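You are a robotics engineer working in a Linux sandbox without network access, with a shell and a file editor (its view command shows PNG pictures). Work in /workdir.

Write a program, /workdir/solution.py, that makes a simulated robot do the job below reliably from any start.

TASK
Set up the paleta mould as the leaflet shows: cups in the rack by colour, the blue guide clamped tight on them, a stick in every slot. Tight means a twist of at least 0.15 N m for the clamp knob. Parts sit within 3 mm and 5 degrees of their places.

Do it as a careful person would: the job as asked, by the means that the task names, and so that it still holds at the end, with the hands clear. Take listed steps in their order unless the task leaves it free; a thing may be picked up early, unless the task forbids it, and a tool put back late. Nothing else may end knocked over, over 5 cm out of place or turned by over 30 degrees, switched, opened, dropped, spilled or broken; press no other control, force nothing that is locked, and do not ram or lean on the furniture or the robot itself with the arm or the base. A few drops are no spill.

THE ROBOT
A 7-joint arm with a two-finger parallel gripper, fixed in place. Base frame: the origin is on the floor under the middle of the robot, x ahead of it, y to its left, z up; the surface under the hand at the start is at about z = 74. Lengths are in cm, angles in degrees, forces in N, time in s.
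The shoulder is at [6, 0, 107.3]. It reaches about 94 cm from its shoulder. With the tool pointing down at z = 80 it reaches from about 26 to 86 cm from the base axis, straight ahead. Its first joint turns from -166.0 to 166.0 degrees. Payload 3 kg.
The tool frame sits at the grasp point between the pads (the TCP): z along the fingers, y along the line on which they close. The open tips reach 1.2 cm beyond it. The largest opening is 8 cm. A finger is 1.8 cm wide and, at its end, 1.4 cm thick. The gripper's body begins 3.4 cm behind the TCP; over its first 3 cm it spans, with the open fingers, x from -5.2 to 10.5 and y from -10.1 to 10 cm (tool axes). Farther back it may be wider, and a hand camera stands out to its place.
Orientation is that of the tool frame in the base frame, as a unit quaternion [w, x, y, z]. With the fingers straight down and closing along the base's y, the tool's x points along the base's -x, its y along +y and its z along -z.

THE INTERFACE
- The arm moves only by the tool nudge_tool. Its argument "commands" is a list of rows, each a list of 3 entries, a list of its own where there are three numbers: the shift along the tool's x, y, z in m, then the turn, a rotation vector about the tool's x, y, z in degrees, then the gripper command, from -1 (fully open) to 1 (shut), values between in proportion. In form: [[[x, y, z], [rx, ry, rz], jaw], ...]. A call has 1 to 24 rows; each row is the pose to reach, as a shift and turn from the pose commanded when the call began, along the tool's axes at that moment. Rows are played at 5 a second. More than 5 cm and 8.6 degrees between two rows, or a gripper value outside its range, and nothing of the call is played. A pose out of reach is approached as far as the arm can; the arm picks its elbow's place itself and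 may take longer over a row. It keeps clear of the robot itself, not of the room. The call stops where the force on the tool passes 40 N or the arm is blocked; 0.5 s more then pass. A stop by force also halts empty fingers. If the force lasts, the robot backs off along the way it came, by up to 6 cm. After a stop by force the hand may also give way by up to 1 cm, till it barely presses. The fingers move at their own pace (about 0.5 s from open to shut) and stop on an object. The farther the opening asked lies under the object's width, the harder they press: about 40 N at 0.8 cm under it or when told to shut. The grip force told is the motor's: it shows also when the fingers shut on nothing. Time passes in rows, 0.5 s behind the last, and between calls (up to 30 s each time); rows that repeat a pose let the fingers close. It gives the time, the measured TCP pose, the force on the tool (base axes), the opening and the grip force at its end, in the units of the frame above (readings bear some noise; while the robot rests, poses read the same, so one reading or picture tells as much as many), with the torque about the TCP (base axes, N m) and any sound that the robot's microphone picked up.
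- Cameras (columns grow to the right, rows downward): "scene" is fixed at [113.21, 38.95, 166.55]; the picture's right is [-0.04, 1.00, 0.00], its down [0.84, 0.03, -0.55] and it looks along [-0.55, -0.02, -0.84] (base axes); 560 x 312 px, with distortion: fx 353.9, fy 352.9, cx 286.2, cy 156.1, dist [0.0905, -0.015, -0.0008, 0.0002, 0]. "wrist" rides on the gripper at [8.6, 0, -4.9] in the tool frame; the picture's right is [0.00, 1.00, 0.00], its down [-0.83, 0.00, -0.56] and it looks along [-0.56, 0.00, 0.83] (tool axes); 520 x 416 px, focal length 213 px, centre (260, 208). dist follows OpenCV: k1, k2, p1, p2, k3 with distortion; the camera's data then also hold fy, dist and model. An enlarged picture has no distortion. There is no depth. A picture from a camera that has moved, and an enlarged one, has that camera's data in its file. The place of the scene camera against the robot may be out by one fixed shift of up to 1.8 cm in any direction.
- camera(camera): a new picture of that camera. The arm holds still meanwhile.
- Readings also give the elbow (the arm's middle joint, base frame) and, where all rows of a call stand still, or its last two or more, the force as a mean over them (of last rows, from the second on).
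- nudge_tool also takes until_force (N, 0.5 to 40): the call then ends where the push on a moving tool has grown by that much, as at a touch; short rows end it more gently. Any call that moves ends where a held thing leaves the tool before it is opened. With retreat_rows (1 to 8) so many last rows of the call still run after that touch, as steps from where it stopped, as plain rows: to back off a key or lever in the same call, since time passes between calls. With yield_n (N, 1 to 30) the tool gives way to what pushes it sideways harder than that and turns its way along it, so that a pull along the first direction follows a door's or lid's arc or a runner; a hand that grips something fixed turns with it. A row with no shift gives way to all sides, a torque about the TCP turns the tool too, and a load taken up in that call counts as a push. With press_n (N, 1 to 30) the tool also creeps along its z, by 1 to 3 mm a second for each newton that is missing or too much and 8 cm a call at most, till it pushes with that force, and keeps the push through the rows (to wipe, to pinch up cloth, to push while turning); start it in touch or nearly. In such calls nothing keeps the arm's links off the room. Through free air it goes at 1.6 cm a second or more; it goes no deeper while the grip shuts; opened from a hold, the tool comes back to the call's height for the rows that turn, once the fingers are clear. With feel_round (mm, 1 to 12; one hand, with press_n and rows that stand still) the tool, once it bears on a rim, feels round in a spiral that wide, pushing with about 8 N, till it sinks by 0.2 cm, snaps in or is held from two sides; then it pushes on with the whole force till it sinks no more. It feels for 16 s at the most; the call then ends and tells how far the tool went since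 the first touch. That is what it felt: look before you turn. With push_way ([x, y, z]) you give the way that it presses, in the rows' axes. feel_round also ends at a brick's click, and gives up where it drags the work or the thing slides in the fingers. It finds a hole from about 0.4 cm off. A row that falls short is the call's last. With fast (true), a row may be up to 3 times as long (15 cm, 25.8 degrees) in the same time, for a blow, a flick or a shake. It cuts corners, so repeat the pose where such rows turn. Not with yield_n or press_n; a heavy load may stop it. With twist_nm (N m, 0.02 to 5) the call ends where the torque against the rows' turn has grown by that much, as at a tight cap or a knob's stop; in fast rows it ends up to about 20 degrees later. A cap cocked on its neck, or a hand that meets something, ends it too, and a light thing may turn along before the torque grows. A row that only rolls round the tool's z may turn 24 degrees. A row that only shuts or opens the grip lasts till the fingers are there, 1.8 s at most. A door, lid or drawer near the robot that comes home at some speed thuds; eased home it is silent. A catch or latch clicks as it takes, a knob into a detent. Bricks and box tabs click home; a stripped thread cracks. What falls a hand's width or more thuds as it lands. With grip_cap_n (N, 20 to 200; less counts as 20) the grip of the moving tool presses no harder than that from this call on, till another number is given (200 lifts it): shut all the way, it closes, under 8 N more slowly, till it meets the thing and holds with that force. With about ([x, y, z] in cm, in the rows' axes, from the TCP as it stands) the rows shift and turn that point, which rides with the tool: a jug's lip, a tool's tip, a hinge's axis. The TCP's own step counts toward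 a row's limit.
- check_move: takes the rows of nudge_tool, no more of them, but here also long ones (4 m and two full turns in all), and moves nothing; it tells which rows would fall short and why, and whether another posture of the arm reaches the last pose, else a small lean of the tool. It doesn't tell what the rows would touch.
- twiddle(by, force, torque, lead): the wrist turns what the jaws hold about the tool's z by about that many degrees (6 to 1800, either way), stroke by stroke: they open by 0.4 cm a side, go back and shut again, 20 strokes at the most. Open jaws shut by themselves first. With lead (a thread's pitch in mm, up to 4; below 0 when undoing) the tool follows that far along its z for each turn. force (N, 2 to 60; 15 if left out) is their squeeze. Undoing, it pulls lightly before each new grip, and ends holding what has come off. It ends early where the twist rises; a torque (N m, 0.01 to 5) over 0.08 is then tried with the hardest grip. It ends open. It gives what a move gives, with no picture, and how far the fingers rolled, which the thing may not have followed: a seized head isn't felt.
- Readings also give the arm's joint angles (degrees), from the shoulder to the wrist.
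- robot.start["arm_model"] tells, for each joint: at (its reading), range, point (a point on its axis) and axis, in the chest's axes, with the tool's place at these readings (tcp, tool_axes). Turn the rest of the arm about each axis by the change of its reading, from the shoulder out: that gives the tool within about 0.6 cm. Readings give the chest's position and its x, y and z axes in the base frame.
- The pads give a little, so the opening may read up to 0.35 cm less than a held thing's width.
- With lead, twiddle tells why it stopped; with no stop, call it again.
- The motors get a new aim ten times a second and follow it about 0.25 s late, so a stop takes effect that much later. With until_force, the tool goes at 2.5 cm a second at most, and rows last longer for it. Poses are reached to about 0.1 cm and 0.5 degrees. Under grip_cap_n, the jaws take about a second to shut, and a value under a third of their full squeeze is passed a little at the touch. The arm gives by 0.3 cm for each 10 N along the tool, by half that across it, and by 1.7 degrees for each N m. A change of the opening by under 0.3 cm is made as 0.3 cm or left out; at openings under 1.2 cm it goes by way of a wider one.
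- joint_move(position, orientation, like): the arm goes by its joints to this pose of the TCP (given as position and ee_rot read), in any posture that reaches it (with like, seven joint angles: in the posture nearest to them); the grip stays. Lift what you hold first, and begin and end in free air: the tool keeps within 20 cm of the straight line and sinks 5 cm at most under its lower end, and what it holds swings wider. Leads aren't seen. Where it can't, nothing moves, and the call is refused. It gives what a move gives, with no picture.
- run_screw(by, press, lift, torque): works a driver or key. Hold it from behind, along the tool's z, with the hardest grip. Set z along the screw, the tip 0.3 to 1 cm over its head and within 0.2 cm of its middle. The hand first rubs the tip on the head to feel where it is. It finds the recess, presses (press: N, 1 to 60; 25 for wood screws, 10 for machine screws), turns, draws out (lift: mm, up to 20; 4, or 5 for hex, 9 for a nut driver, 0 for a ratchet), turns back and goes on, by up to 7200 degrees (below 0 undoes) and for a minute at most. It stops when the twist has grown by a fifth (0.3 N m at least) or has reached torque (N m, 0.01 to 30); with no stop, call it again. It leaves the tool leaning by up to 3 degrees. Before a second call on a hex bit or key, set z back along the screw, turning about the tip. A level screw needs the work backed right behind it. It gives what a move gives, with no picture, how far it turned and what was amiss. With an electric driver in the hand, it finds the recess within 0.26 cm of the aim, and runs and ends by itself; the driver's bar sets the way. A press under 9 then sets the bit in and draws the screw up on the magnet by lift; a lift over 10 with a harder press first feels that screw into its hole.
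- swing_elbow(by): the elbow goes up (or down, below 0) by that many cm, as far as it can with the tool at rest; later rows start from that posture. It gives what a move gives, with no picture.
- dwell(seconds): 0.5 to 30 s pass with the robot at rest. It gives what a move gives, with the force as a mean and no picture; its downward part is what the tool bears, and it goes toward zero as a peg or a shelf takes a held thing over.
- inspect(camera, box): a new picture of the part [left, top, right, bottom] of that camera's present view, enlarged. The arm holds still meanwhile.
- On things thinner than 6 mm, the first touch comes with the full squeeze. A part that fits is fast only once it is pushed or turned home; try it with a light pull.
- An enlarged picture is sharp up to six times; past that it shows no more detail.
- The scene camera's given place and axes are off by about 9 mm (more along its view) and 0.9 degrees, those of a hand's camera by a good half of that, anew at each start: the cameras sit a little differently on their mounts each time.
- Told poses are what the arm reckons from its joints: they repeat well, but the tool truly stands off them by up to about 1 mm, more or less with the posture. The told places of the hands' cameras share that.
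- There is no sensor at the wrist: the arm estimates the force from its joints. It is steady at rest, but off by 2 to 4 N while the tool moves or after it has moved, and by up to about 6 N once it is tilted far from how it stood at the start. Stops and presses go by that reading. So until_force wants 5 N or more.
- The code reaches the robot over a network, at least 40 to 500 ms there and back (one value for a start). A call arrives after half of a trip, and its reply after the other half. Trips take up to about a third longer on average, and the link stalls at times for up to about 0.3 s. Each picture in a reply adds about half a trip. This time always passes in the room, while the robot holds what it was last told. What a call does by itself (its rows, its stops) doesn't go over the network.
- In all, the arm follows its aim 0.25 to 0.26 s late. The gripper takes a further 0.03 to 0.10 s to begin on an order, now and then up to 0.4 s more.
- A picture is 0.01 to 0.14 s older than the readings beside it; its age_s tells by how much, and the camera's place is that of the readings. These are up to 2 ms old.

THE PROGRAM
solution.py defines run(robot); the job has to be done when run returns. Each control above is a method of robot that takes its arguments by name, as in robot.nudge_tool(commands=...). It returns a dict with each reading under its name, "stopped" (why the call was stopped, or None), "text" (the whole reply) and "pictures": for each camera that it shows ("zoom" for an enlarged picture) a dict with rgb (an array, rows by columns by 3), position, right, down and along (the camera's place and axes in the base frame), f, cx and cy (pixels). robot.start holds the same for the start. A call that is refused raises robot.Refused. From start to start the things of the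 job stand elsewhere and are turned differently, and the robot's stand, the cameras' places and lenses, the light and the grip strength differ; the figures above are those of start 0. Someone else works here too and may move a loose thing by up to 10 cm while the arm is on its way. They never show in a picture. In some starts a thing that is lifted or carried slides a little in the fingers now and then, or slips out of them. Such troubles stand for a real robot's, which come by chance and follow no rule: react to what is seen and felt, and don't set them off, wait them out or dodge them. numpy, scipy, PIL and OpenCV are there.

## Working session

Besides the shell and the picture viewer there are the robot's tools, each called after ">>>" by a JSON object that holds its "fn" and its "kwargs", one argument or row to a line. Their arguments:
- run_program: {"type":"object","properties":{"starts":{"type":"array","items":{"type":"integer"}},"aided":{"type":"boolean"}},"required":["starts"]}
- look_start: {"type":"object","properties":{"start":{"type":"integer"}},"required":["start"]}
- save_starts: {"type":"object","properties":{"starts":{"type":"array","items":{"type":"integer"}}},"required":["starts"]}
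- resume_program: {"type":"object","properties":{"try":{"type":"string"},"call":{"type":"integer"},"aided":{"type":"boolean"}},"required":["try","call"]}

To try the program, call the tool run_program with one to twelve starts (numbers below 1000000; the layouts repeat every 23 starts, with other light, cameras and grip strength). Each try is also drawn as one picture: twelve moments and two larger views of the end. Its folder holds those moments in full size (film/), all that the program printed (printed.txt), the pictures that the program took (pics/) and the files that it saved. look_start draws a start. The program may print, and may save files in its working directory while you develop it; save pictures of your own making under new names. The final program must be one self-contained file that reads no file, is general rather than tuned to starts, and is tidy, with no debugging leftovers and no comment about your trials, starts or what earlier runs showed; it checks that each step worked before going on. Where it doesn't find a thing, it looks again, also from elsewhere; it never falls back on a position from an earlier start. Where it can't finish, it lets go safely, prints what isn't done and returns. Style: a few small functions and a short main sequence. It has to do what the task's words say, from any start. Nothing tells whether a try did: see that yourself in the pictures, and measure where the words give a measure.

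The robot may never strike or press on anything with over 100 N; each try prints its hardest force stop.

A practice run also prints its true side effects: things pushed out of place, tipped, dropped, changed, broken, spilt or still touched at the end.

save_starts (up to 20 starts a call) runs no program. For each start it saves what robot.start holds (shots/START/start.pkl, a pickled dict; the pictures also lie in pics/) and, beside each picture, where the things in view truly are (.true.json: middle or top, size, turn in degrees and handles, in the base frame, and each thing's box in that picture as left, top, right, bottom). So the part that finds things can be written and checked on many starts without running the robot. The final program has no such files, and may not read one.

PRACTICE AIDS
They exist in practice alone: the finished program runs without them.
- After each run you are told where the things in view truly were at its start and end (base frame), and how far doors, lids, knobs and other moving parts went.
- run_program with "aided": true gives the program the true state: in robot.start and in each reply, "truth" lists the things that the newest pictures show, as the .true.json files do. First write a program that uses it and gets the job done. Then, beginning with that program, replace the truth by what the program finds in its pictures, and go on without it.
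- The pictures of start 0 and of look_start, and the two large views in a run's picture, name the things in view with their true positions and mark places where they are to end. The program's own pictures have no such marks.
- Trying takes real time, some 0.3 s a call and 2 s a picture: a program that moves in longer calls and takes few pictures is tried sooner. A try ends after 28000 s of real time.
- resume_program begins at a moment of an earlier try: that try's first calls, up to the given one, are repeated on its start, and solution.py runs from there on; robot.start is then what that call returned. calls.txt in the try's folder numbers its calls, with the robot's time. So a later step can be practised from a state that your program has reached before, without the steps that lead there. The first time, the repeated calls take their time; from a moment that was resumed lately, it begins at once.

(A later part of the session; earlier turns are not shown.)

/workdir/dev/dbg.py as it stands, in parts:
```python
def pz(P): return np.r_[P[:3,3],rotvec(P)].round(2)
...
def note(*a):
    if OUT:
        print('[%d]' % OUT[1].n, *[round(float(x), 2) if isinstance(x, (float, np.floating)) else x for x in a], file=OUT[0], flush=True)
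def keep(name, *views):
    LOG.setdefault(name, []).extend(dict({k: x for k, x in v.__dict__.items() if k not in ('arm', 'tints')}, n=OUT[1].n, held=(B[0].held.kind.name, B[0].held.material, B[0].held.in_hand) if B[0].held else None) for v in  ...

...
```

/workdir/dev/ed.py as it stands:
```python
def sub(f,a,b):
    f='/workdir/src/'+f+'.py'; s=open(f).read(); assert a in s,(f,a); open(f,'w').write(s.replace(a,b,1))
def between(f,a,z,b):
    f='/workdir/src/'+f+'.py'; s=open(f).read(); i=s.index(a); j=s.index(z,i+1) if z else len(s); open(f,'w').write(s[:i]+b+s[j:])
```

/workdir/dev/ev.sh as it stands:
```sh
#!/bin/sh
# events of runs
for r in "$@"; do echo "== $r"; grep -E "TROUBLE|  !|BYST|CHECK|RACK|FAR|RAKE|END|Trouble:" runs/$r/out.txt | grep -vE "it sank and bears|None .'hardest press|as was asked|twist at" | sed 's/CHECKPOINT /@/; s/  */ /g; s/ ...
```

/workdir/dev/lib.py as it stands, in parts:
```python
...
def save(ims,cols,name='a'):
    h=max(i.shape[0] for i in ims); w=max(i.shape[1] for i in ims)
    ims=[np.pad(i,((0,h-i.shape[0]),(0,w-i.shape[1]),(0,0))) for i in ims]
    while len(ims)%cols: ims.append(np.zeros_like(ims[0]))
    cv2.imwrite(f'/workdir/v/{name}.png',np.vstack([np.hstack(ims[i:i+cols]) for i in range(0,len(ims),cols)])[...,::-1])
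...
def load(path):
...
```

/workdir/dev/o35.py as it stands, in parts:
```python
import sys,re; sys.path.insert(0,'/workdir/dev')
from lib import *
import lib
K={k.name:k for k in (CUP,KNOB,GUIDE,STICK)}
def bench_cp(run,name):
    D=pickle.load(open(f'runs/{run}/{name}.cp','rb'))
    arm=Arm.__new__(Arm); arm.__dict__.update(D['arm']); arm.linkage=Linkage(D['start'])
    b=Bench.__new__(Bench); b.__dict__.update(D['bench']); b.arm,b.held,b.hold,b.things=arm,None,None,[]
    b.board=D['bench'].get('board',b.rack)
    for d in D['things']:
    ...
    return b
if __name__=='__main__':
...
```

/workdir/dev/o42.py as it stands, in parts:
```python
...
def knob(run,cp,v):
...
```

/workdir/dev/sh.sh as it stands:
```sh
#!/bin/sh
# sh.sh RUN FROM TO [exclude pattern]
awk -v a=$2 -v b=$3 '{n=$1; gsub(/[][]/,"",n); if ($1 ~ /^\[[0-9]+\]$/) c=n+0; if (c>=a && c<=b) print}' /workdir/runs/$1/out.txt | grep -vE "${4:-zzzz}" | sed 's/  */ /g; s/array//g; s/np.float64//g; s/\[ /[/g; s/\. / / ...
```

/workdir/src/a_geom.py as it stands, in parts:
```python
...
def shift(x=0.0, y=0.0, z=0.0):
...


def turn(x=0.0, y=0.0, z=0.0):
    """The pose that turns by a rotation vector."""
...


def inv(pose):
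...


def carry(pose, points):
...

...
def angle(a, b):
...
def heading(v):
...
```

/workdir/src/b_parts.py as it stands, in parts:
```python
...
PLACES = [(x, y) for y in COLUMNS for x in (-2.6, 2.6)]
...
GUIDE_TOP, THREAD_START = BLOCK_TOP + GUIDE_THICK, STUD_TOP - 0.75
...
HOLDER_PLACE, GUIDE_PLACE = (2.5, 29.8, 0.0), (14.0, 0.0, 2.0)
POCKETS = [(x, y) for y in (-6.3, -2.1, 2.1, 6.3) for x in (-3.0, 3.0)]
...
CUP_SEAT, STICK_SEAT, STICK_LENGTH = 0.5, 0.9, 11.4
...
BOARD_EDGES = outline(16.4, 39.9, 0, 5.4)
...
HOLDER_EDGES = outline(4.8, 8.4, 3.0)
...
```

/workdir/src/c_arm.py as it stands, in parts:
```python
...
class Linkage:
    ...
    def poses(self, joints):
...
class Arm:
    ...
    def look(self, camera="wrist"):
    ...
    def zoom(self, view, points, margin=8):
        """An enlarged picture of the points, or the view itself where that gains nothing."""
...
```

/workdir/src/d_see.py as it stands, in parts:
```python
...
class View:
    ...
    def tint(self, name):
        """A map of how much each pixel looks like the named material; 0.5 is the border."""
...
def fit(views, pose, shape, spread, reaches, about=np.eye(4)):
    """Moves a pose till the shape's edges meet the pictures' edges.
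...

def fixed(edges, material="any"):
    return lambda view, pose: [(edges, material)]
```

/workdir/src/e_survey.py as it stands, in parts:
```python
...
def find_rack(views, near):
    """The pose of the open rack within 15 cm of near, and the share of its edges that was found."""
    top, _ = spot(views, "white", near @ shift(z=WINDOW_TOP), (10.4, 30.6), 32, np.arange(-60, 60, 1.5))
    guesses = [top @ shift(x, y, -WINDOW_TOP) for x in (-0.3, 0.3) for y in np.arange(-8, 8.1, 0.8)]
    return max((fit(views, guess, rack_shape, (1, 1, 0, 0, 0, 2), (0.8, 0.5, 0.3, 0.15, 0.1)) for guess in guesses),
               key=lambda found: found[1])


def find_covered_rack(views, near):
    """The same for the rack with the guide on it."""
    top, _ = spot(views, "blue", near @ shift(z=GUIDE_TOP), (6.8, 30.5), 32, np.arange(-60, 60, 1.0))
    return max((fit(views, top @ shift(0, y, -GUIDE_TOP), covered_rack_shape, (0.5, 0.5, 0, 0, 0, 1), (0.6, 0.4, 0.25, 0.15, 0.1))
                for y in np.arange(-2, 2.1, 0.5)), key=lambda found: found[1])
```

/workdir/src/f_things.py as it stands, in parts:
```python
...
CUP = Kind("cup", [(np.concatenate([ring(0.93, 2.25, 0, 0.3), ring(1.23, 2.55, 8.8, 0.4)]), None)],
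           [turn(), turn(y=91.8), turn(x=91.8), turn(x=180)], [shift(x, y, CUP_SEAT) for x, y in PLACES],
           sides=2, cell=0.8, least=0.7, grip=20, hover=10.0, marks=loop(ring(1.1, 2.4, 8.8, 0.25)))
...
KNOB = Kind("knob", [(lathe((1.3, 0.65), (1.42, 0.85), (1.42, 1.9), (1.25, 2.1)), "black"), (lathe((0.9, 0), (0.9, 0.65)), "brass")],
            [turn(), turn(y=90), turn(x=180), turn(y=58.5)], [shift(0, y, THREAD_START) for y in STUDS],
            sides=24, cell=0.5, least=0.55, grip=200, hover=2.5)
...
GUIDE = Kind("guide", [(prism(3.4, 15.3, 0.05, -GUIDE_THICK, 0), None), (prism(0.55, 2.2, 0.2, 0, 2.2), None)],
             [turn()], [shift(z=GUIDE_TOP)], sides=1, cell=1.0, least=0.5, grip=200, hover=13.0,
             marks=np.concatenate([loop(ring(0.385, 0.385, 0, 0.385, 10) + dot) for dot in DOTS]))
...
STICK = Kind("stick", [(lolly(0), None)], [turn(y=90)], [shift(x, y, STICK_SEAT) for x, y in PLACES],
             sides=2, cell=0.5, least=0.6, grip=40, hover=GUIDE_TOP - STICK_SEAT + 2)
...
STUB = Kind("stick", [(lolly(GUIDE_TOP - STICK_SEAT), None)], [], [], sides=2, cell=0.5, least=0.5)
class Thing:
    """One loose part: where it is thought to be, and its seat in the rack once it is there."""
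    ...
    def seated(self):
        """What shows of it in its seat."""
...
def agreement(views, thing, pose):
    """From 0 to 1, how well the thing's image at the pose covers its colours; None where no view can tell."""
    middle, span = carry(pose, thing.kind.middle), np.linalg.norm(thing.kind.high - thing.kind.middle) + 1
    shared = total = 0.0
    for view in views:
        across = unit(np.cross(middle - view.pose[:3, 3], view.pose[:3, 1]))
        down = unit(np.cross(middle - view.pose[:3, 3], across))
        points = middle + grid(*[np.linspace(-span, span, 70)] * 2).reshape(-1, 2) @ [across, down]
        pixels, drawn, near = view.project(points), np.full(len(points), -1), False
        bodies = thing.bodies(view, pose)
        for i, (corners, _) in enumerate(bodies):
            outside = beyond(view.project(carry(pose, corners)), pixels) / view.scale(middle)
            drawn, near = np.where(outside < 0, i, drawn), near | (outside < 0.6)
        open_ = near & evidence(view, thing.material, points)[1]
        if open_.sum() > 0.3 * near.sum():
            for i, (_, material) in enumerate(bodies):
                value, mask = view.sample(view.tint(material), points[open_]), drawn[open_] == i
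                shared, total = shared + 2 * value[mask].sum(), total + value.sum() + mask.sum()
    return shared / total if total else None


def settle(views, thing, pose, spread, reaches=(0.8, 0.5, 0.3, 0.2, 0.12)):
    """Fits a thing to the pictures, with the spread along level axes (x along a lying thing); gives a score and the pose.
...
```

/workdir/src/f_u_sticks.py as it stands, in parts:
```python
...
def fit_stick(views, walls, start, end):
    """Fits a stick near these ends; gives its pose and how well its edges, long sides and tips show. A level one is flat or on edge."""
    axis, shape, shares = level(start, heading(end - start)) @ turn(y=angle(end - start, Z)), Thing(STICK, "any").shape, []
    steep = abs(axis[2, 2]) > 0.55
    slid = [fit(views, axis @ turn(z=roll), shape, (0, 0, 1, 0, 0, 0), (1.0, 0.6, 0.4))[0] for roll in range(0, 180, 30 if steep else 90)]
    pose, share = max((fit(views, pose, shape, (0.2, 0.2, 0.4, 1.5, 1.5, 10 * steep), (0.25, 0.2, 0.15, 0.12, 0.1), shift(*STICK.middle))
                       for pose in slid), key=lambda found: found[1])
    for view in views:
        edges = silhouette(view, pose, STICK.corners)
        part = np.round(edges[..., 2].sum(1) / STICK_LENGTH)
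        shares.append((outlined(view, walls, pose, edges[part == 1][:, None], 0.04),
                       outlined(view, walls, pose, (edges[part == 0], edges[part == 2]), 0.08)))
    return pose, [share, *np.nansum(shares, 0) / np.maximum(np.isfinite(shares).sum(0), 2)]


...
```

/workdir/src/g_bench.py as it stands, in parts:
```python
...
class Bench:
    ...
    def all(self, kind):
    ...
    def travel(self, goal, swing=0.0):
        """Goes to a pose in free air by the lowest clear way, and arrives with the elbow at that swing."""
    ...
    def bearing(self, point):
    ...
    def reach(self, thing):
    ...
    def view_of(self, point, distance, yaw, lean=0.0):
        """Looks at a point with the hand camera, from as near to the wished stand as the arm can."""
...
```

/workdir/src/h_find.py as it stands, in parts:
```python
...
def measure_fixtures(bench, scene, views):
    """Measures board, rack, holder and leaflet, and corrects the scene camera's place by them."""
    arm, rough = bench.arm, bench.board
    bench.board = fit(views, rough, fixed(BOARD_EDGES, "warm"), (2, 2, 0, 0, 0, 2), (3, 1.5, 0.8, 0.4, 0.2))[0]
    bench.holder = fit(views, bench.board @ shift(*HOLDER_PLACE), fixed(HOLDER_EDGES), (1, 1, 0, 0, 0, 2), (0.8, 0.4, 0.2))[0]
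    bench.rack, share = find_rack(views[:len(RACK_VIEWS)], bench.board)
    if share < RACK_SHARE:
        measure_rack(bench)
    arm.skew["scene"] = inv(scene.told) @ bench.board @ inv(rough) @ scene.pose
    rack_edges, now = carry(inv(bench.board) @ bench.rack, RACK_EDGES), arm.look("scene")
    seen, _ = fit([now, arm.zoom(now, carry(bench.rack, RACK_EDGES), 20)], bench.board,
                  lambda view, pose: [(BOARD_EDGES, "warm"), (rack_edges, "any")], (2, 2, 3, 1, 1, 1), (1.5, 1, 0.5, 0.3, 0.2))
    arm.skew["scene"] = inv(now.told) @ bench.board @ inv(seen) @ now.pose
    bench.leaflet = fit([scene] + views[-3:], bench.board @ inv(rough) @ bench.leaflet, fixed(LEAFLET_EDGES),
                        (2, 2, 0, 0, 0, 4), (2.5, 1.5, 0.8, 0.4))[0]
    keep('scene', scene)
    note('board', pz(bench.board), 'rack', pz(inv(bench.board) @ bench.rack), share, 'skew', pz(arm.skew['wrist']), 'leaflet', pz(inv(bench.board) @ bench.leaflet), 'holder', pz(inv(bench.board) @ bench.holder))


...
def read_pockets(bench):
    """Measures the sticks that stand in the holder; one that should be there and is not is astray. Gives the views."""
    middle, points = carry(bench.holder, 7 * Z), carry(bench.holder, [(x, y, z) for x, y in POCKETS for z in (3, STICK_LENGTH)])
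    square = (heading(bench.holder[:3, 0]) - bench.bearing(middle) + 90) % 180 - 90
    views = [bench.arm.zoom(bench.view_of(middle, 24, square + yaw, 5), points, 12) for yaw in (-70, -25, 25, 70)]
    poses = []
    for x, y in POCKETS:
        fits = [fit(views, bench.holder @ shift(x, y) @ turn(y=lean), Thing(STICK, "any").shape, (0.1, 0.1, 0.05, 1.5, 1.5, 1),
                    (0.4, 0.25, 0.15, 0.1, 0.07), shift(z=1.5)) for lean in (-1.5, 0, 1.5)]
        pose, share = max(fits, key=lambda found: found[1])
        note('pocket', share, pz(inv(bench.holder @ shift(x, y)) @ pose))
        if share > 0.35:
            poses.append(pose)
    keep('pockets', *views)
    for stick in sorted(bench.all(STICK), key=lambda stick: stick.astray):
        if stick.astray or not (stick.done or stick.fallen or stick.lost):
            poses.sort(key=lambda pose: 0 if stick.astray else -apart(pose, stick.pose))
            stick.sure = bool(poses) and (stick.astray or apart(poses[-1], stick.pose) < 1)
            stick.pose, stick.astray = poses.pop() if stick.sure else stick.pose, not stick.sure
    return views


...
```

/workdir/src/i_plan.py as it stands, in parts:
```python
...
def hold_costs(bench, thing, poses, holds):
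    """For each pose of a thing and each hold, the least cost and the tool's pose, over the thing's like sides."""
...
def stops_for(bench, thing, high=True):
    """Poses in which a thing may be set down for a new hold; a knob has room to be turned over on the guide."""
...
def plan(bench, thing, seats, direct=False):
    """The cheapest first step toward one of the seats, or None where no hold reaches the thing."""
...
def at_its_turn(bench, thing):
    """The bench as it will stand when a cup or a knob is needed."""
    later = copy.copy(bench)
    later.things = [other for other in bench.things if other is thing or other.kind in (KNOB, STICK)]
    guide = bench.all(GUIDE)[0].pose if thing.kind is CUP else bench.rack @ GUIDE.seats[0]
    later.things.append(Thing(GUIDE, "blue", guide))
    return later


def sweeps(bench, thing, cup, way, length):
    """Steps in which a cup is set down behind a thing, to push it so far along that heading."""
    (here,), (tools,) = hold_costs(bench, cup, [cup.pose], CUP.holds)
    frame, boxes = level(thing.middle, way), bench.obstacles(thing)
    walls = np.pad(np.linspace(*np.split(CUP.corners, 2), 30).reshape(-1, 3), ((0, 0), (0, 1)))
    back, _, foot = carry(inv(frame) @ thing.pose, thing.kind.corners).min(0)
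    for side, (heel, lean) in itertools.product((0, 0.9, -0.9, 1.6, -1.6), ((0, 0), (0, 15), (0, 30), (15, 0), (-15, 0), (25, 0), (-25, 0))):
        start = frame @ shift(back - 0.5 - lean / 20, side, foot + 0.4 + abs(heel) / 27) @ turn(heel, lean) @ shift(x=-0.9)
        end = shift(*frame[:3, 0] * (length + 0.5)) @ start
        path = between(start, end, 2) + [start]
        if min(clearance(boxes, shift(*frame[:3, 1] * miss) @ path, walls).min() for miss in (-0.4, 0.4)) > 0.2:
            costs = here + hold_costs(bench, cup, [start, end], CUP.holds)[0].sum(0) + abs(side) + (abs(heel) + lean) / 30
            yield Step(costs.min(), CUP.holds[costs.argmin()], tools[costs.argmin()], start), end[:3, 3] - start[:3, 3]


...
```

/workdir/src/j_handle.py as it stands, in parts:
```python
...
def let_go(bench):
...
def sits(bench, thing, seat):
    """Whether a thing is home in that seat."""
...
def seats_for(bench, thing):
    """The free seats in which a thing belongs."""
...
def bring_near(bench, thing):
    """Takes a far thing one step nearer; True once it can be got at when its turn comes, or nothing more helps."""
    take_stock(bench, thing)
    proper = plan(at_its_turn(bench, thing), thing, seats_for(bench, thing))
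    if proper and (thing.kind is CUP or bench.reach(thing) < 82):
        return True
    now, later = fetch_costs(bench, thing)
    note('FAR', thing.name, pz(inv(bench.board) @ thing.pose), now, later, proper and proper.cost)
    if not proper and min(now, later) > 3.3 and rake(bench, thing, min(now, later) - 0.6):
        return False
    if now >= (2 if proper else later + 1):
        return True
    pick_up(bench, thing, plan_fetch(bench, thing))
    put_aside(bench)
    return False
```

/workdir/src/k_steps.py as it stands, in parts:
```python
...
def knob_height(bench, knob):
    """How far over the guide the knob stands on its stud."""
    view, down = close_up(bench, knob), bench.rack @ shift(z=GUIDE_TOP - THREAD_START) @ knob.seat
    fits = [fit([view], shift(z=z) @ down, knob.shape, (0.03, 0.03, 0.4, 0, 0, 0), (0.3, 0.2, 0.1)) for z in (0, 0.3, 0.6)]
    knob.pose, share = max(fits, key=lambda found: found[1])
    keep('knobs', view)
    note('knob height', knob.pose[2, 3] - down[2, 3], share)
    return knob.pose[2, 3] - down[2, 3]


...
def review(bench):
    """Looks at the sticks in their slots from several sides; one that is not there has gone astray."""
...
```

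```bash
cd /workdir && cat > /tmp/e2.py <<'EOF'
import sys; sys.path.insert(0,'/workdir/dev')
from ed import *
sub('d_see','''def fixed(edges''','''def best_fit(views, guesses, *how):
    """The best of the fits that start from each of the guesses."""
    return max((fit(views, guess, *how) for guess in guesses), key=lambda found: found[1])


def fixed(edges''')
between('e_survey','''    return max((fit(views, guess, rack_shape''','def find_covered_rack','''    return best_fit(views, guesses, rack_shape, (1, 1, 0, 0, 0, 2), (0.8, 0.5, 0.3, 0.15, 0.1))


''')
between('e_survey','''    return max((fit(views, top @ shift(0, y, -GUIDE_TOP)''',None,'''    guesses = [top @ shift(0, y, -GUIDE_TOP) for y in np.arange(-2, 2.1, 0.5)]
    return best_fit(views, guesses, covered_rack_shape, (0.5, 0.5, 0, 0, 0, 1), (0.6, 0.4, 0.25, 0.15, 0.1))
''')
between('h_find','''    bench.board = fit(views, rough''','    bench.rack, share = find_rack(views[:len','''    guesses = [rough @ shift(x, y) for x in (-2, 0, 2) for y in np.arange(-7.5, 8, 2.5)]
    bench.board = best_fit(views, guesses, fixed(BOARD_EDGES, "warm"), (2, 2, 0, 0, 0, 2), (3, 1.5, 0.8, 0.4, 0.2))[0]
    guesses = [bench.board @ shift(*HOLDER_PLACE) @ shift(y=y) for y in np.arange(-2, 2.1, 0.5)]
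    bench.holder = best_fit(views, guesses, fixed(HOLDER_EDGES), (1, 1, 0, 0, 0, 2), (0.8, 0.4, 0.2))[0]
''')
between('h_find','''        fits = [fit(views, bench.holder @ shift(x, y)''',"        note('pocket'",'''        guesses = [bench.holder @ shift(x, y) @ turn(y=lean) for lean in (-1.5, 0, 1.5)]
        pose, share = best_fit(views, guesses, Thing(STICK, "any").shape, (0.1, 0.1, 0.05, 1.5, 1.5, 1), (0.4, 0.25, 0.15, 0.1, 0.07), shift(z=1.5))
''')
between('k_steps','''    fits = [fit([view], shift(z=z) @ down''',"    keep('knobs'",'''    knob.pose, share = best_fit([view], [shift(z=z) @ down for z in (0, 0.3, 0.6)], knob.shape, (0.03, 0.03, 0.4, 0, 0, 0), (0.3, 0.2, 0.1))
''')
between('f_u_sticks','''    pose, share = max((fit(views, pose, shape, (0.2''','    for view in views:','''    pose, share = best_fit(views, slid, shape, (0.2, 0.2, 0.4, 1.5, 1.5, 10 * steep), (0.25, 0.2, 0.15, 0.12, 0.1), shift(*STICK.middle))
''')
EOF
python3 /tmp/e2.py; cat > /tmp/o.py <<'EOF'
import sys; sys.path.insert(0,'/workdir/dev')
from o35 import *
b=bench_cp('040_start20','fail')
for k in b.all(KNOB): print(pz(inv(b.board)@k.pose), b.reach(k))
k=[k for k in b.all(KNOB) if k.pose[2,2]<0][0]
t=at_its_turn(b,k); seats=seats_for(b,k)
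holds=KNOB.holds
(here,),_=hold_costs(t,k,[k.pose],holds)
tilt=lambda h: round(float(angle(h.pose[:3,2],-Z)))
print('here',sorted({tilt(h) for h,c in zip(holds,here) if np.isfinite(c)}))
stops=stops_for(t,k); C=hold_costs(t,k,stops,holds)[0]
for s,c in zip(stops,C): print(pz(inv(b.board)@s)[:3],round(s[2,2]),sorted({tilt(h) for h,c in zip(holds,c) if np.isfinite(c)}))
print(plan(t,k,seats))
EOF
python3 /tmp/o.py
```

```text
[ 15.36  41.51  -1.24   0.     0.   -43.45] 80.92852420531081
[ -18.05   47.98    0.8   -11.6  -177.88    2.01] 57.15029826850254
here [152, 180]
[-18.   48.   -1.2] 1 [0, 15, 28, 40, 48]
[-18.73  47.24   0.21] 0 [40, 48, 62, 75, 90, 105, 118]
[-17.98  46.95   0.21] 0 [40, 48, 62, 75, 90, 105, 118, 132, 140]
[-17.24  47.27   0.21] 0 [40, 48, 62, 75, 90, 105, 118, 132, 140]
[-16.95  48.02   0.21] 0 [40, 48, 62, 75, 90, 105, 118, 132, 140]
[-17.27  48.76   0.21] 0 [62, 75, 90, 105, 118, 132, 140]
[-18.02  49.05   0.21] 0 [40, 48, 62, 75, 90, 105, 118, 132, 140]
[-18.76  48.73   0.21] 0 [40, 48, 62, 75, 90, 105, 118, 132, 140]
[-19.05  47.98   0.21] 0 [40, 48, 62, 75, 90, 105, 118, 132, 140]
None
```

```bash
cd /workdir && cat > /tmp/e2.py <<'EOF'
import sys; sys.path.insert(0,'/workdir/dev')
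from ed import *
between('i_plan','''    later = copy.copy(bench)
    later.things = [other''','def sweeps','''    later, guide = copy.copy(bench), copy.copy(bench.all(GUIDE)[0])
    later.things = [other for other in bench.things if other is thing or other.kind in (KNOB, STICK)] + [guide]
    if thing.kind is KNOB:
        guide.seat, guide.pose = GUIDE.seats[0], bench.rack @ GUIDE.seats[0]
    return later


''')
sub('j_handle','''    if proper and (thing.kind is CUP or bench.reach(thing) < 82):''','''    if bench.reach(thing) < 70 or proper and (thing.kind is CUP or bench.reach(thing) < 82):''')
EOF
python3 /tmp/e2.py; python3 /tmp/o.py | tail -22 | cut -c1-150 | grep -vE "^\[-1[789]"; W=140 dev/sh.sh 040_start8 929 1108 "lower|links|sight|close|pocket" | head -30
```

```text
[ 0.83 -6.4  11.51] 0 [28, 40, 48, 62, 75, 90, 105, 118, 132, 140]
[ 0.18 -5.93 11.51] 0 [28, 40, 48, 62, 75, 90, 105, 118]
[-0.61 -6.06 11.51] 0 [40, 48, 62, 75, 90, 105, 118, 132, 140]
[-0.06  7.05 10.1 ] 1 [0, 15, 28, 40, 48, 62]
[-1.11  7.04 11.51] 0 [40, 48, 62, 75, 90, 105, 118]
[-0.8   6.3  11.51] 0 [28, 40, 48, 62, 75, 90, 105, 118, 132, 140]
[-0.05  6.   11.51] 0 [48, 62, 75, 90, 105, 118]
[ 0.69  6.31 11.51] 0 [28, 40, 48, 62, 75, 90, 105, 118, 132, 140]
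[ 0.99  7.05 11.51] 0 [62, 75, 90, 105, 118, 132, 140, 152]
[ 0.68  7.79 11.51] 0 [40, 48, 62, 75, 90, 105, 118, 132, 140, 152]
[-0.06  8.1  11.51] 0 [62, 75, 90, 105, 118, 132]
[-0.8   7.79 11.51] 0 [40, 48, 62, 75, 90, 105, 118, 132, 140, 152]
Step(cost=np.float64(9.139883806858782), hold=Hold(pose=array([[ 0.88,  0.  , -0.47,  0.47],
       [ 0.  ,  1.  ,  0.  ,  0.  ],
       [ 0.47,  0.  ,  0.88,  0.52],
       [ 0.  ,  0.  ,  0.  ,  1.  ]]), width=2.8, cost=np.float64(0.5), final=False, drop=0.0), tool=array([[-0.12, -0.99,  0.05,  4.92],
       [-0.89,  0.13,  0.43, 56.7 ],
       [-0.44,  0.  , -0.9 , 75.5 ],
       [ 0.  ,  0.  ,  0.  ,  1.  ]]), stop=array([[ 0.  , -0.  ,  1.  , 45.59],
       [ 0.  ,  1.  ,  0.  , 40.95],
       [-1.  ,  0.  ,  0.  , 86.71],
       [ 0.  ,  0.  ,  0.  ,  1.  ]]), seat=None, swing=0.0)
[929] seated stick True 0.91 [-0.04 -0.03 -0.09 -0.03 0.13 0.21]
[929] CHECKPOINT sticks
[939] review 0.91 [-0.12 0.1 -0.09 0.09 0.52 -0.55]
[939] review 0.95 [-0.13 0.11 -0.1 0.15 0.7 -0.52]
[939] review 0.11 [-0.05 -0.06 -0.18 -0.24 0.17 -0 ]
[939] review 0.23 [-0.08 0.05 -0.06 -0.05 -0.07 -0.3 ]
[939] review 0.19 [-0.05 -0.04 -0.07 0.04 -0.2 -0.74]
[939] review 0.22 [0.04 0.04 -0.25 -0.17 -0.21 0.04]
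[939] review 0.88 [-0.06 0.01 -0.03 -0.2 -0.26 -0.13]
[939] review 0.93 [-0.1 -0.05 -0.04 -0.01 0.02 -0.24]
[963] seek stick 7 0.68 [2.55 -3.08 0.69 0.06 0.33 -0.27]
[988] seek stick 7 0.65 [2.58 3.19 0.82 0 -0.19 0.04]
[1004] seek stick 10 0.43 [9.06 19.48 0.14 44.37 -61.55 -154.23]
[1030] seek stick 7 0.83 [2.66 9.27 0.73 0.02 -0.64 -0.2 ]
[1055] seek stick 7 0.75 [2.5 -9.13 0.72 0.13 0.55 0.16]
[1080] seek stick 7 0.69 [2.49 -3.07 0.69 0.32 0.5 -0.01]
[1107] seek stick 7 0.65 [2.55 3.15 0.79 -0.1 -0.18 -0.32]
[1108] END cpu 306.76 MB 535
```

```bash
cd /workdir && grep -h review runs/040_start{8,2,13,12}/out.txt | awk '{printf "%s ", $3} END{print ""}'; cat > /tmp/o.py <<'EOF'
import sys; sys.path.insert(0,'/workdir/dev')
from lib import *
L=load('runs/040_start8/log.pkl')
T=[cv2.resize(v.rgb,(400,320)) for v in L['review']]+[cv2.resize(np.uint8(np.dstack([v.tint('stick')*255]*3)),(400,320)) for v in L['review']]
save(T,3); print([(v.rgb.shape,v.focal) for v in L['review']])
EOF
python3 /tmp/o.py
```

```text
0.91 0.95 0.11 0.23 0.19 0.22 0.88 0.93 0.93 0.13 0.16 0.88 0.93 0.26 0.93 0.1 0.13 0.24 0.94 0.14 0.92 0.15 0.94 0.9 0.84 0.92 0.14 0.22 0.27 0.1 0.94 0.93 
[((416, 520, 3), array([601.4, 601.4])), ((416, 520, 3), array([573.4, 573.4])), ((416, 520, 3), array([610.5, 610.5]))]
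```

View /workdir/v/a.png

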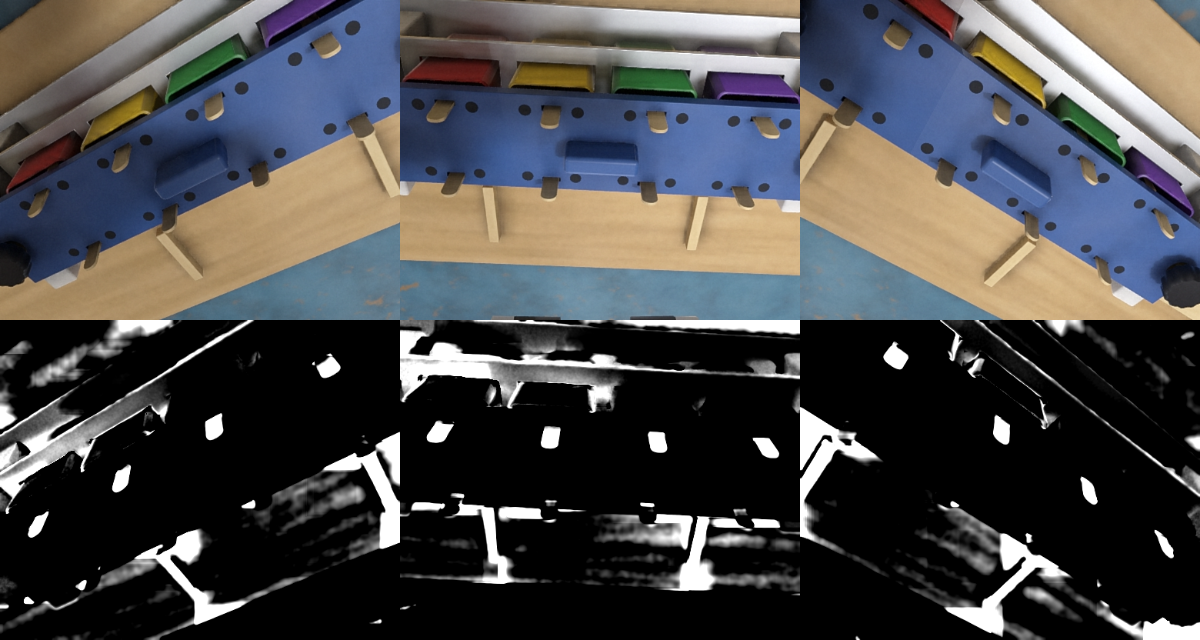

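```bash
cd /workdir && cat > /tmp/e2.py <<'EOF'
import sys; sys.path.insert(0,'/workdir/dev')
from ed import *
between('k_steps','def review(','def set_sticks','''def review(bench):
    """Looks at the sticks in their slots from both ends of the rack; one that is not there has gone astray."""
    tops = carry(bench.rack, [(x, y, z) for x, y in PLACES for z in (GUIDE_TOP, GUIDE_TOP + 3)])
    views = bench.views_of(bench.rack, tops, (-85, 85), -5)
    keep('review', *views)
    for stick in bench.all(STICK):
        score, stick.pose = max((sight_seat(bench, view, stick, stick.seat) for view in views), key=lambda found: found[0])
        note('review', score, pz(inv(bench.rack @ stick.seat) @ stick.pose))
        if score < STUB.least:
            stick.seat, stick.astray = None, True


''')
between('k_steps','def release(','def seat_cup','''def sight_seat(bench, view, thing, seat):
    """How well a view shows a thing in a seat, and its pose there."""
    return settle([view], thing.seated, bench.rack @ seat, (0.15, 0.15, 0.4, 1, 1, 2), (0.5, 0.3, 0.2, 0.12))


def release(bench, seat):
    """Lets go at a seat and measures how the thing sits there."""
    thing = bench.held
    let_go(bench)
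    view = bench.arm.zoom(bench.arm.look(), carry(bench.rack @ seat, thing.seated.kind.corners), 22)
    score, thing.pose = sight_seat(bench, view, thing, seat)
    thing.sure = score > thing.kind.least and sits(bench, thing, seat)
    thing.seat = seat if thing.sure else None
    keep('placed', view)
    note('seated', thing.name, thing.sure, round(score, 2), pz(inv(bench.rack @ seat) @ thing.pose))


''')
between('h_find','''    middle, points = carry(bench.holder, 7 * Z)''','    poses = []','''    points = carry(bench.holder, [(x, y, z) for x, y in POCKETS for z in (3, STICK_LENGTH)])
    views = bench.views_of(bench.holder, points, (-70, -25, 25, 70), 5)
''')
between('g_bench','''        self.travel(poses[good[0]])''',None,'''        self.travel(poses[good[0]])
        return self.arm.look()

    def views_of(self, frame, points, yaws, lean):
        """Enlarged pictures of the points, from these yaws to the frame's x."""
        middle = points.mean(0)
        square = (heading(frame[:3, 0]) - self.bearing(middle) + 90) % 180 - 90
        return [self.arm.zoom(self.view_of(middle, 24, square + yaw, lean), points, 12) for yaw in yaws]
''')
EOF
python3 /tmp/e2.py; dev/mk t7
```

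```text
(no output)
```

>>> {"fn": "run_program", "kwargs": {
  "starts": [20,1,3,4,5,7],
  "aided": true
}}

```text
start 20: the program ran to its end; ended at 2074 s after 1123 calls; force stops 0; side effects: none; picture: runs/041_start20/film.png
truly, at the start (base frame, cm): red paleta cup middle [69.3, 13.8, 79.6], turned -46.0 degrees; paleta stick middle [38.8, 56.5, 80.9], turned 135.0 degrees; red paleta cup middle [85.7, 24.9, 79.6], turned -136.0 degrees; paleta stick middle [34.6, 52.2, 80.9], turned 135.0 degrees; yellow paleta cup middle [61.0, 15.6, 79.6], turned 132.0 degrees; paleta stick middle [35.8, 59.4, 80.9], turned 135.0 degrees; yellow paleta cup middle [73.2, 30.0, 79.6], turned 135.0 degrees; paleta stick middle [31.6, 55.2, 80.9], turned 135.0 degrees; green paleta cup middle [81.7, 28.2, 79.6], turned 14.0 degrees; paleta stick middle [32.9, 62.4, 80.9], turned 135.0 degrees; green paleta cup middle [69.9, 4.4, 79.6], turned -141.0 degrees; paleta stick middle [28.6, 58.2, 80.9], turned 135.0 degrees; purple paleta cup middle [67.9, 24.7, 79.6], turned 135.0 degrees; paleta stick middle [29.9, 65.4, 80.9], turned 135.0 degrees; purple paleta cup middle [80.7, 11.4, 79.6], turned -132.0 degrees; paleta stick middle [25.6, 61.1, 80.9], turned 135.0 degrees
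truly, at the end (base frame, cm): red paleta cup middle [56.4, 27.5, 80.1], turned -45.0 degrees; paleta stick middle [55.7, 35.6, 81.8], turned 134.0 degrees; red paleta cup middle [60.0, 31.3, 80.1], turned -45.0 degrees; paleta stick middle [43.2, 40.7, 81.8], turned 134.0 degrees; yellow paleta cup middle [52.0, 32.0, 80.1], turned 135.0 degrees; paleta stick middle [52.0, 31.8, 81.8], turned 134.0 degrees; yellow paleta cup middle [55.7, 35.6, 80.1], turned 135.0 degrees; paleta stick middle [60.0, 31.1, 81.8], turned 135.0 degrees; green paleta cup middle [47.6, 36.3, 80.1], turned 135.0 degrees; paleta stick middle [47.6, 36.3, 81.8], turned 134.0 degrees; green paleta cup middle [51.2, 40.1, 80.1], turned -45.0 degrees; paleta stick middle [46.9, 44.4, 81.8], turned 135.0 degrees; purple paleta cup middle [46.9, 44.4, 80.1], turned 135.0 degrees; paleta stick middle [51.4, 39.9, 81.8], turned 135.0 degrees; purple paleta cup middle [43.2, 40.7, 80.1], turned -45.0 degrees; paleta stick middle [56.3, 27.4, 81.8], turned 134.0 degrees

start 1: the program ran to its end; ended at 1298 s after 690 calls; force stops 0; side effects: none; picture: runs/041_start1/film.png
truly, at the start (base frame, cm): red paleta cup middle [60.7, -22.5, 79.6], turned -31.0 degrees; paleta stick middle [62.3, 27.5, 80.9], turned 90.0 degrees; red paleta cup middle [73.0, -34.9, 79.6], turned -136.0 degrees; paleta stick middle [56.3, 27.5, 80.9], turned 90.0 degrees; yellow paleta cup middle [49.6, -17.8, 79.6], turned -135.0 degrees; paleta stick middle [62.3, 31.7, 80.9], turned 90.0 degrees; yellow paleta cup middle [67.9, -17.8, 79.6], turned 161.0 degrees; paleta stick middle [56.3, 31.7, 80.9], turned 90.0 degrees; green paleta cup middle [74.1, -22.7, 79.6], turned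 99.0 degrees; paleta stick middle [62.3, 35.9, 80.9], turned 90.0 degrees; green paleta cup middle [54.6, -29.5, 79.6], turned -178.0 degrees; paleta stick middle [56.3, 35.9, 80.9], turned 90.0 degrees; purple paleta cup middle [60.5, -15.5, 79.6], turned 90.0 degrees; paleta stick middle [62.3, 40.1, 80.9], turned 90.0 degrees; purple paleta cup middle [60.4, -32.4, 79.6], turned 90.0 degrees; paleta stick middle [56.3, 40.1, 80.9], turned 90.0 degrees
truly, at the end (base frame, cm): red paleta cup middle [54.3, -5.2, 80.1], turned 90.0 degrees; paleta stick middle [59.5, 1.1, 81.8], turned 90.0 degrees; red paleta cup middle [59.5, -5.2, 80.1], turned -90.0 degrees; paleta stick middle [54.3, -5.1, 81.8], turned 90.0 degrees; yellow paleta cup middle [59.5, 1.0, 80.1], turned -90.0 degrees; paleta stick middle [59.5, 7.3, 81.8], turned 90.0 degrees; yellow paleta cup middle [54.3, 1.0, 80.1], turned -90.0 degrees; paleta stick middle [54.3, 1.1, 81.8], turned 90.0 degrees; green paleta cup middle [54.4, 7.2, 80.1], turned 90.0 degrees; paleta stick middle [59.4, 13.4, 81.8], turned 90.0 degrees; green paleta cup middle [59.5, 7.2, 80.1], turned -90.0 degrees; paleta stick middle [59.6, -5.1, 81.8], turned 90.0 degrees; purple paleta cup middle [54.2, 13.4, 80.1], turned 90.0 degrees; paleta stick middle [54.3, 7.3, 81.8], turned 90.0 degrees; purple paleta cup middle [59.5, 13.4, 80.1], turned 90.0 degrees; paleta stick middle [54.2, 13.3, 81.8], turned 90.0 degrees

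start 3: the program ran to its end; ended at 1370 s after 677 calls; force stops 0; side effects: none; picture: runs/041_start3/film.png
truly, at the start (base frame, cm): red paleta cup middle [70.0, 22.6, 79.6], turned 135.0 degrees; paleta stick middle [35.2, 60.0, 80.9], turned 135.0 degrees; red paleta cup middle [89.4, 27.2, 79.6], turned 107.0 degrees; paleta stick middle [31.0, 55.8, 80.9], turned 135.0 degrees; yellow paleta cup middle [59.0, 23.0, 79.6], turned 135.0 degrees; paleta stick middle [32.3, 63.0, 80.9], turned 135.0 degrees; yellow paleta cup middle [74.1, 44.4, 79.6], turned -107.0 degrees; paleta stick middle [28.0, 58.7, 80.9], turned 135.0 degrees; green paleta cup middle [82.2, 34.9, 79.6], turned 178.0 degrees; paleta stick middle [29.3, 65.9, 80.9], turned 135.0 degrees; green paleta cup middle [69.1, 16.3, 79.6], turned -88.0 degrees; paleta stick middle [25.1, 61.7, 80.9], turned 135.0 degrees; purple paleta cup middle [67.2, 30.8, 79.6], turned 139.0 degrees; paleta stick middle [26.3, 68.9, 80.9], turned 135.0 degrees; purple paleta cup middle [80.0, 17.3, 79.6], turned 124.0 degrees; paleta stick middle [22.1, 64.7, 80.9], turned 135.0 degrees
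truly, at the end (base frame, cm): red paleta cup middle [52.8, 31.2, 80.1], turned 135.0 degrees; paleta stick middle [39.8, 44.3, 81.8], turned 135.0 degrees; red paleta cup middle [56.4, 34.8, 80.1], turned -45.0 degrees; paleta stick middle [47.8, 43.6, 81.8], turned 135.0 degrees; yellow paleta cup middle [52.1, 39.2, 80.1], turned 135.0 degrees; paleta stick middle [52.2, 39.2, 81.8], turned 135.0 degrees; yellow paleta cup middle [48.4, 35.5, 80.1], turned -45.0 degrees; paleta stick middle [44.1, 40.0, 81.8], turned 135.0 degrees; green paleta cup middle [47.7, 43.5, 80.1], turned -45.0 degrees; paleta stick middle [48.5, 35.6, 81.8], turned 135.0 degrees; green paleta cup middle [44.0, 40.0, 80.1], turned -45.0 degrees; paleta stick middle [56.6, 34.8, 81.8], turned 135.0 degrees; purple paleta cup middle [43.3, 48.0, 80.1], turned 135.0 degrees; paleta stick middle [53.0, 31.1, 81.8], turned 134.0 degrees; purple paleta cup middle [39.7, 44.4, 80.1], turned 135.0 degrees; paleta stick middle [43.5, 48.0, 81.8], turned 135.0 degrees

start 4: the program ran to its end; ended at 1817 s after 858 calls; force stops 0; side effects: none; picture: runs/041_start4/film.png
truly, at the start (base frame, cm): red paleta cup middle [59.7, -43.6, 79.6], turned 114.0 degrees; paleta stick middle [62.3, 12.5, 80.9], turned 90.0 degrees; red paleta cup middle [75.2, -47.3, 79.6], turned -83.0 degrees; paleta stick middle [56.3, 12.5, 80.9], turned 90.0 degrees; yellow paleta cup middle [53.0, -30.5, 79.6], turned 90.0 degrees; paleta stick middle [62.3, 16.7, 80.9], turned 90.0 degrees; yellow paleta cup middle [77.7, -32.2, 79.6], turned -163.0 degrees; paleta stick middle [56.3, 16.7, 80.9], turned 90.0 degrees; green paleta cup middle [72.8, -39.0, 79.6], turned -113.0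 degrees; paleta stick middle [62.3, 20.9, 80.9], turned 90.0 degrees; green paleta cup middle [54.2, -57.3, 75.1], turned 168.0 degrees; paleta stick middle [56.3, 20.9, 80.9], turned 90.0 degrees; purple paleta cup middle [60.5, -30.5, 79.6], turned 90.0 degrees; paleta stick middle [62.3, 25.1, 80.9], turned 90.0 degrees; purple paleta cup middle [66.0, -46.1, 79.6], turned 167.0 degrees; paleta stick middle [56.3, 25.1, 80.9], turned 90.0 degrees
truly, at the end (base frame, cm): red paleta cup middle [59.4, -20.3, 80.1], turned -90.0 degrees; paleta stick middle [54.2, -1.9, 81.8], turned 90.0 degrees; red paleta cup middle [54.3, -20.3, 80.1], turned 90.0 degrees; paleta stick middle [54.3, -8.0, 81.8], turned 90.0 degrees; yellow paleta cup middle [54.2, -14.1, 80.1], turned 90.0 degrees; paleta stick middle [54.2, -14.2, 81.8], turned 90.0 degrees; yellow paleta cup middle [59.4, -14.1, 80.1], turned -90.0 degrees; paleta stick middle [59.4, -8.0, 81.8], turned 90.0 degrees; green paleta cup middle [59.4, -7.9, 80.1], turned -90.0 degrees; paleta stick middle [59.4, -20.4, 81.8], turned 90.0 degrees; green paleta cup middle [54.2, -7.9, 80.1], turned 90.0 degrees; paleta stick middle [59.5, -14.2, 81.8], turned 90.0 degrees; purple paleta cup middle [54.2, -1.8, 80.1], turned 90.0 degrees; paleta stick middle [54.2, -20.5, 81.8], turned 90.0 degrees; purple paleta cup middle [59.4, -1.7, 80.1], turned -90.0 degrees; paleta stick middle [59.5, -1.9, 81.8], turned 90.0 degrees

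start 5: the program ran to its end; ended at 1741 s after 912 calls; force stops 0; side effects: none; picture: runs/041_start5/film.png
truly, at the start (base frame, cm): red paleta cup middle [62.1, -18.4, 79.6], turned 153.0 degrees; paleta stick middle [62.3, 32.5, 80.9], turned 90.0 degrees; red paleta cup middle [72.4, -25.0, 79.6], turned 61.0 degrees; paleta stick middle [56.3, 32.5, 80.9], turned 90.0 degrees; yellow paleta cup middle [52.9, -13.5, 79.6], turned 175.0 degrees; paleta stick middle [62.3, 36.7, 80.9], turned 90.0 degrees; yellow paleta cup middle [76.8, -11.4, 79.6], turned -142.0 degrees; paleta stick middle [56.3, 36.7, 80.9], turned 90.0 degrees; green paleta cup middle [77.0, -18.0, 79.6], turned -4.0 degrees; paleta stick middle [62.3, 40.9, 80.9], turned 90.0 degrees; green paleta cup middle [50.7, -27.1, 79.6], turned -169.0 degrees; paleta stick middle [56.3, 40.9, 80.9], turned 90.0 degrees; purple paleta cup middle [60.5, -10.5, 79.6], turned 90.0 degrees; paleta stick middle [62.3, 45.1, 80.9], turned 90.0 degrees; purple paleta cup middle [59.0, -24.9, 79.6], turned -13.0 degrees; paleta stick middle [56.3, 45.1, 80.9], turned 90.0 degrees
truly, at the end (base frame, cm): red paleta cup middle [59.6, -0.4, 80.1], turned -90.0 degrees; paleta stick middle [59.7, 5.8, 81.8], turned 90.0 degrees; red paleta cup middle [54.3, -0.3, 80.1], turned 89.0 degrees; paleta stick middle [59.7, 18.2, 81.8], turned 90.0 degrees; yellow paleta cup middle [54.4, 5.8, 80.1], turned -90.0 degrees; paleta stick middle [54.5, 12.0, 81.8], turned 90.0 degrees; yellow paleta cup middle [59.5, 5.8, 80.1], turned -90.0 degrees; paleta stick middle [54.5, 18.1, 81.8], turned 90.0 degrees; green paleta cup middle [59.6, 12.1, 80.1], turned 90.0 degrees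; paleta stick middle [59.7, 12.0, 81.8], turned 90.0 degrees; green paleta cup middle [54.5, 12.1, 80.1], turned -90.0 degrees; paleta stick middle [54.4, 5.9, 81.8], turned 90.0 degrees; purple paleta cup middle [59.6, 18.3, 80.1], turned 90.0 degrees; paleta stick middle [54.4, -0.3, 81.8], turned 90.0 degrees; purple paleta cup middle [54.5, 18.3, 80.1], turned 90.0 degrees; paleta stick middle [59.6, -0.4, 81.8], turned 90.0 degrees

start 7: the program ran to its end; ended at 1326 s after 696 calls; force stops 0; side effects: none; picture: runs/041_start7/film.png
truly, at the start (base frame, cm): red paleta cup middle [56.4, -32.9, 79.6], turned -167.0 degrees; paleta stick middle [62.3, 17.5, 80.9], turned 90.0 degrees; red paleta cup middle [77.2, -40.3, 79.6], turned -91.0 degrees; paleta stick middle [56.3, 17.5, 80.9], turned 90.0 degrees; yellow paleta cup middle [53.0, -25.5, 79.6], turned 90.0 degrees; paleta stick middle [62.3, 21.7, 80.9], turned 90.0 degrees; yellow paleta cup middle [75.6, -27.3, 79.6], turned 84.0 degrees; paleta stick middle [56.3, 21.7, 80.9], turned 90.0 degrees; green paleta cup middle [68.0, -33.5, 79.6], turned 90.0 degrees; paleta stick middle [62.3, 25.9, 80.9], turned 90.0 degrees; green paleta cup middle [53.0, -41.5, 79.6], turned 90.0 degrees; paleta stick middle [56.3, 25.9, 80.9], turned 90.0 degrees; purple paleta cup middle [63.8, -27.5, 79.6], turned -80.0 degrees; paleta stick middle [62.3, 30.1, 80.9], turned 90.0 degrees; purple paleta cup middle [62.7, -41.7, 79.6], turned 50.0 degrees; paleta stick middle [56.3, 30.1, 80.9], turned 90.0 degrees
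truly, at the end (base frame, cm): red paleta cup middle [54.2, -15.5, 80.1], turned -90.0 degrees; paleta stick middle [59.4, 3.1, 81.8], turned 90.0 degrees; red paleta cup middle [59.4, -15.4, 80.1], turned -90.0 degrees; paleta stick middle [54.1, -9.3, 81.8], turned 90.0 degrees; yellow paleta cup middle [59.5, -9.2, 80.1], turned 90.0 degrees; paleta stick middle [59.3, -3.1, 81.8], turned 90.0 degrees; yellow paleta cup middle [54.2, -9.2, 80.1], turned 90.0 degrees; paleta stick middle [54.1, -3.2, 81.8], turned 90.0 degrees; green paleta cup middle [54.3, -3.0, 80.1], turned 90.0 degrees; paleta stick middle [54.1, 3.1, 81.8], turned 90.0 degrees; green paleta cup middle [59.4, -3.0, 80.1], turned -90.0 degrees; paleta stick middle [59.4, -9.3, 81.8], turned 90.0 degrees; purple paleta cup middle [59.5, 3.2, 80.1], turned 90.0 degrees; paleta stick middle [59.4, -15.6, 81.8], turned 90.0 degrees; purple paleta cup middle [54.2, 3.2, 80.1], turned 90.0 degrees; paleta stick middle [54.2, -15.5, 81.8], turned 90.0 degrees
```

```bash
cd /workdir && W=100 dev/ev.sh 041_start20 041_start1 041_start3 041_start4 041_start5 041_start7; grep -h review runs/041_*/out.txt | awk '{printf "%s ", $3} END{print ""}'; grep -h "knob height" runs/04[01]_*/out.txt | awk '{printf "%s ", $4} END{print ""}'; grep -h twiddle runs/041_start1/out.txt | cut -c1-170 | tail -3; ls runs/041_start1 runs/041_start1/film
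```

```text
== 041_start20
 [32] @survey
[56] FAR knob [ 25.87 26.31 0.78 166.3 -68.87 -0. ] 3.15 3.15 None [91] @gather
[102] ! nudge_tool t=201.9 stopped in row 5: the held thing left the tool [73.16, 29.98, 86.47] [24.
[108] TROUBLE the yellow cup is not in the hand [ -2.57 -3.26 18.47 -125.5 122.14 4.93] 0.0
[208] ! nudge_tool t=362.7 stopped in row 5: the held thing left the tool [69.21, 13.75, 86.44] [10.
[214] TROUBLE the red cup is not in the hand [ -2.58 -9.38 18.6 -122.28 119.13 10.04] 0.0
[451] ! nudge_tool t=722.9 stopped in row 4: the held thing left the tool [81.55, 28.19, 86.84] [20.
[451] TROUBLE the green cup is not in the hand [ 15.68 -26.69 11.64 44.94 162.11 -4.76] 0.93
[549] ! nudge_tool t=858.6 stopped in row 5: the held thing left the tool [85.61, 24.85, 86.88] [16.
[549] TROUBLE the red cup is not in the hand [ 16.19 -31.92 11.68 2.1 168.35 -0.14] 0.81 [599] @cups [623] @guide
[666] RACK 0.83 [ 0.05 0.05 0. 0. 0. -0.11] [891] @knobs [1113] @sticks
[1123] END cpu 162.95 MB 405
== 041_start1
 [30] @survey [53] @gather [288] @cups [319] @guide
[362] ! twiddle t=686.6 it turns too hard, or the strokes slip, at about 0.29 N m {} [56.98, -10.23, [422] @knobs [681] @sticks
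[690] END cpu 89.11 MB 368
== 041_start3
 [34] @survey [59] @gather [305] @cups [329] @guide [435] @knobs [666] @sticks
[677] END cpu 87.3 MB 375
== 041_start4
 [47] @survey [72] @gather
[347] TROUBLE something has moved [ -2.26 -43.95 4.54 -112.92 138.58 1.92] 6.21 [466] @cups [490] @guide [597] @knobs [842] @sticks
[858] END cpu 100.08 MB 375
== 041_start5
 [33] @survey
[58] FAR knob [ 12.78 41.2 0.02 -75.05 65.37 75.05] 1.82 1.82 None [91] @gather [347] @cups [371] @guide
[397] RACK 0.68 [0. 0.02 0. 0. 0. 0.48] [642] @knobs [881] @sticks
[912] END cpu 111.44 MB 373
== 041_start7
 [32] @survey [55] @gather [310] @cups [334] @guide [435] @knobs [687] @sticks
[696] END cpu 88.62 MB 376
0.89 0.81 0.88 0.83 0.94 0.89 0.89 0.9 0.86 0.78 0.93 0.87 0.9 0.9 0.88 0.7 0.66 0.86 0.91 0.67 0.9 0.89 0.92 0.92 0.91 0.91 0.8 0.87 0.74 0.94 0.91 0.94 0.91 0.6 0.93 0.88 0.85 0.65 0.94 0.93 0.89 0.78 0.86 0.76 0.81 0.9 0.92 0.9 
-0.09 -0.13 -0.07 -0.03 -0.03 0.05 -0.06 0.02 0.03 -0.04 -0.06 -0.02 -0.05 -0.08 -0.1 -0.1 -0.11 -0.02 -0.13 -0.03 0.0 0.04 
[411] twiddle None 540.0 871.5 [56.89 18.19 87.4 ] [ 38.   17.6 -18.1 128.8  10.5  35.5  -7.4]
[414] twiddle None 540.0 911.4 [56.87 18.2  87.34] [ 36.4  17.6 -16.6 128.4  10.7  36.2  -7.8]
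[417] twiddle the twist at the wrist rose to the torque asked for 11.0 925.3 [56.86 18.21 87.3 ] [ 39.6  17.9 -19.7 128.5  11.6  36.   15.7]
runs/041_start1:
calls.txt
cups.cp
film
film.png
gather.cp
guide.cp
knobs.cp
log.pkl
out.txt
pics
printed.txt
solution.py
sticks.cp
survey.cp

runs/041_start1/film:
00_0s.png
01_34s.png
02_103s.png
03_130s.png
04_190s.png
05_264s.png
06_367s.png
07_509s.png
08_791s.png
09_960s.png
10_1121s.png
11_1298s.png
```

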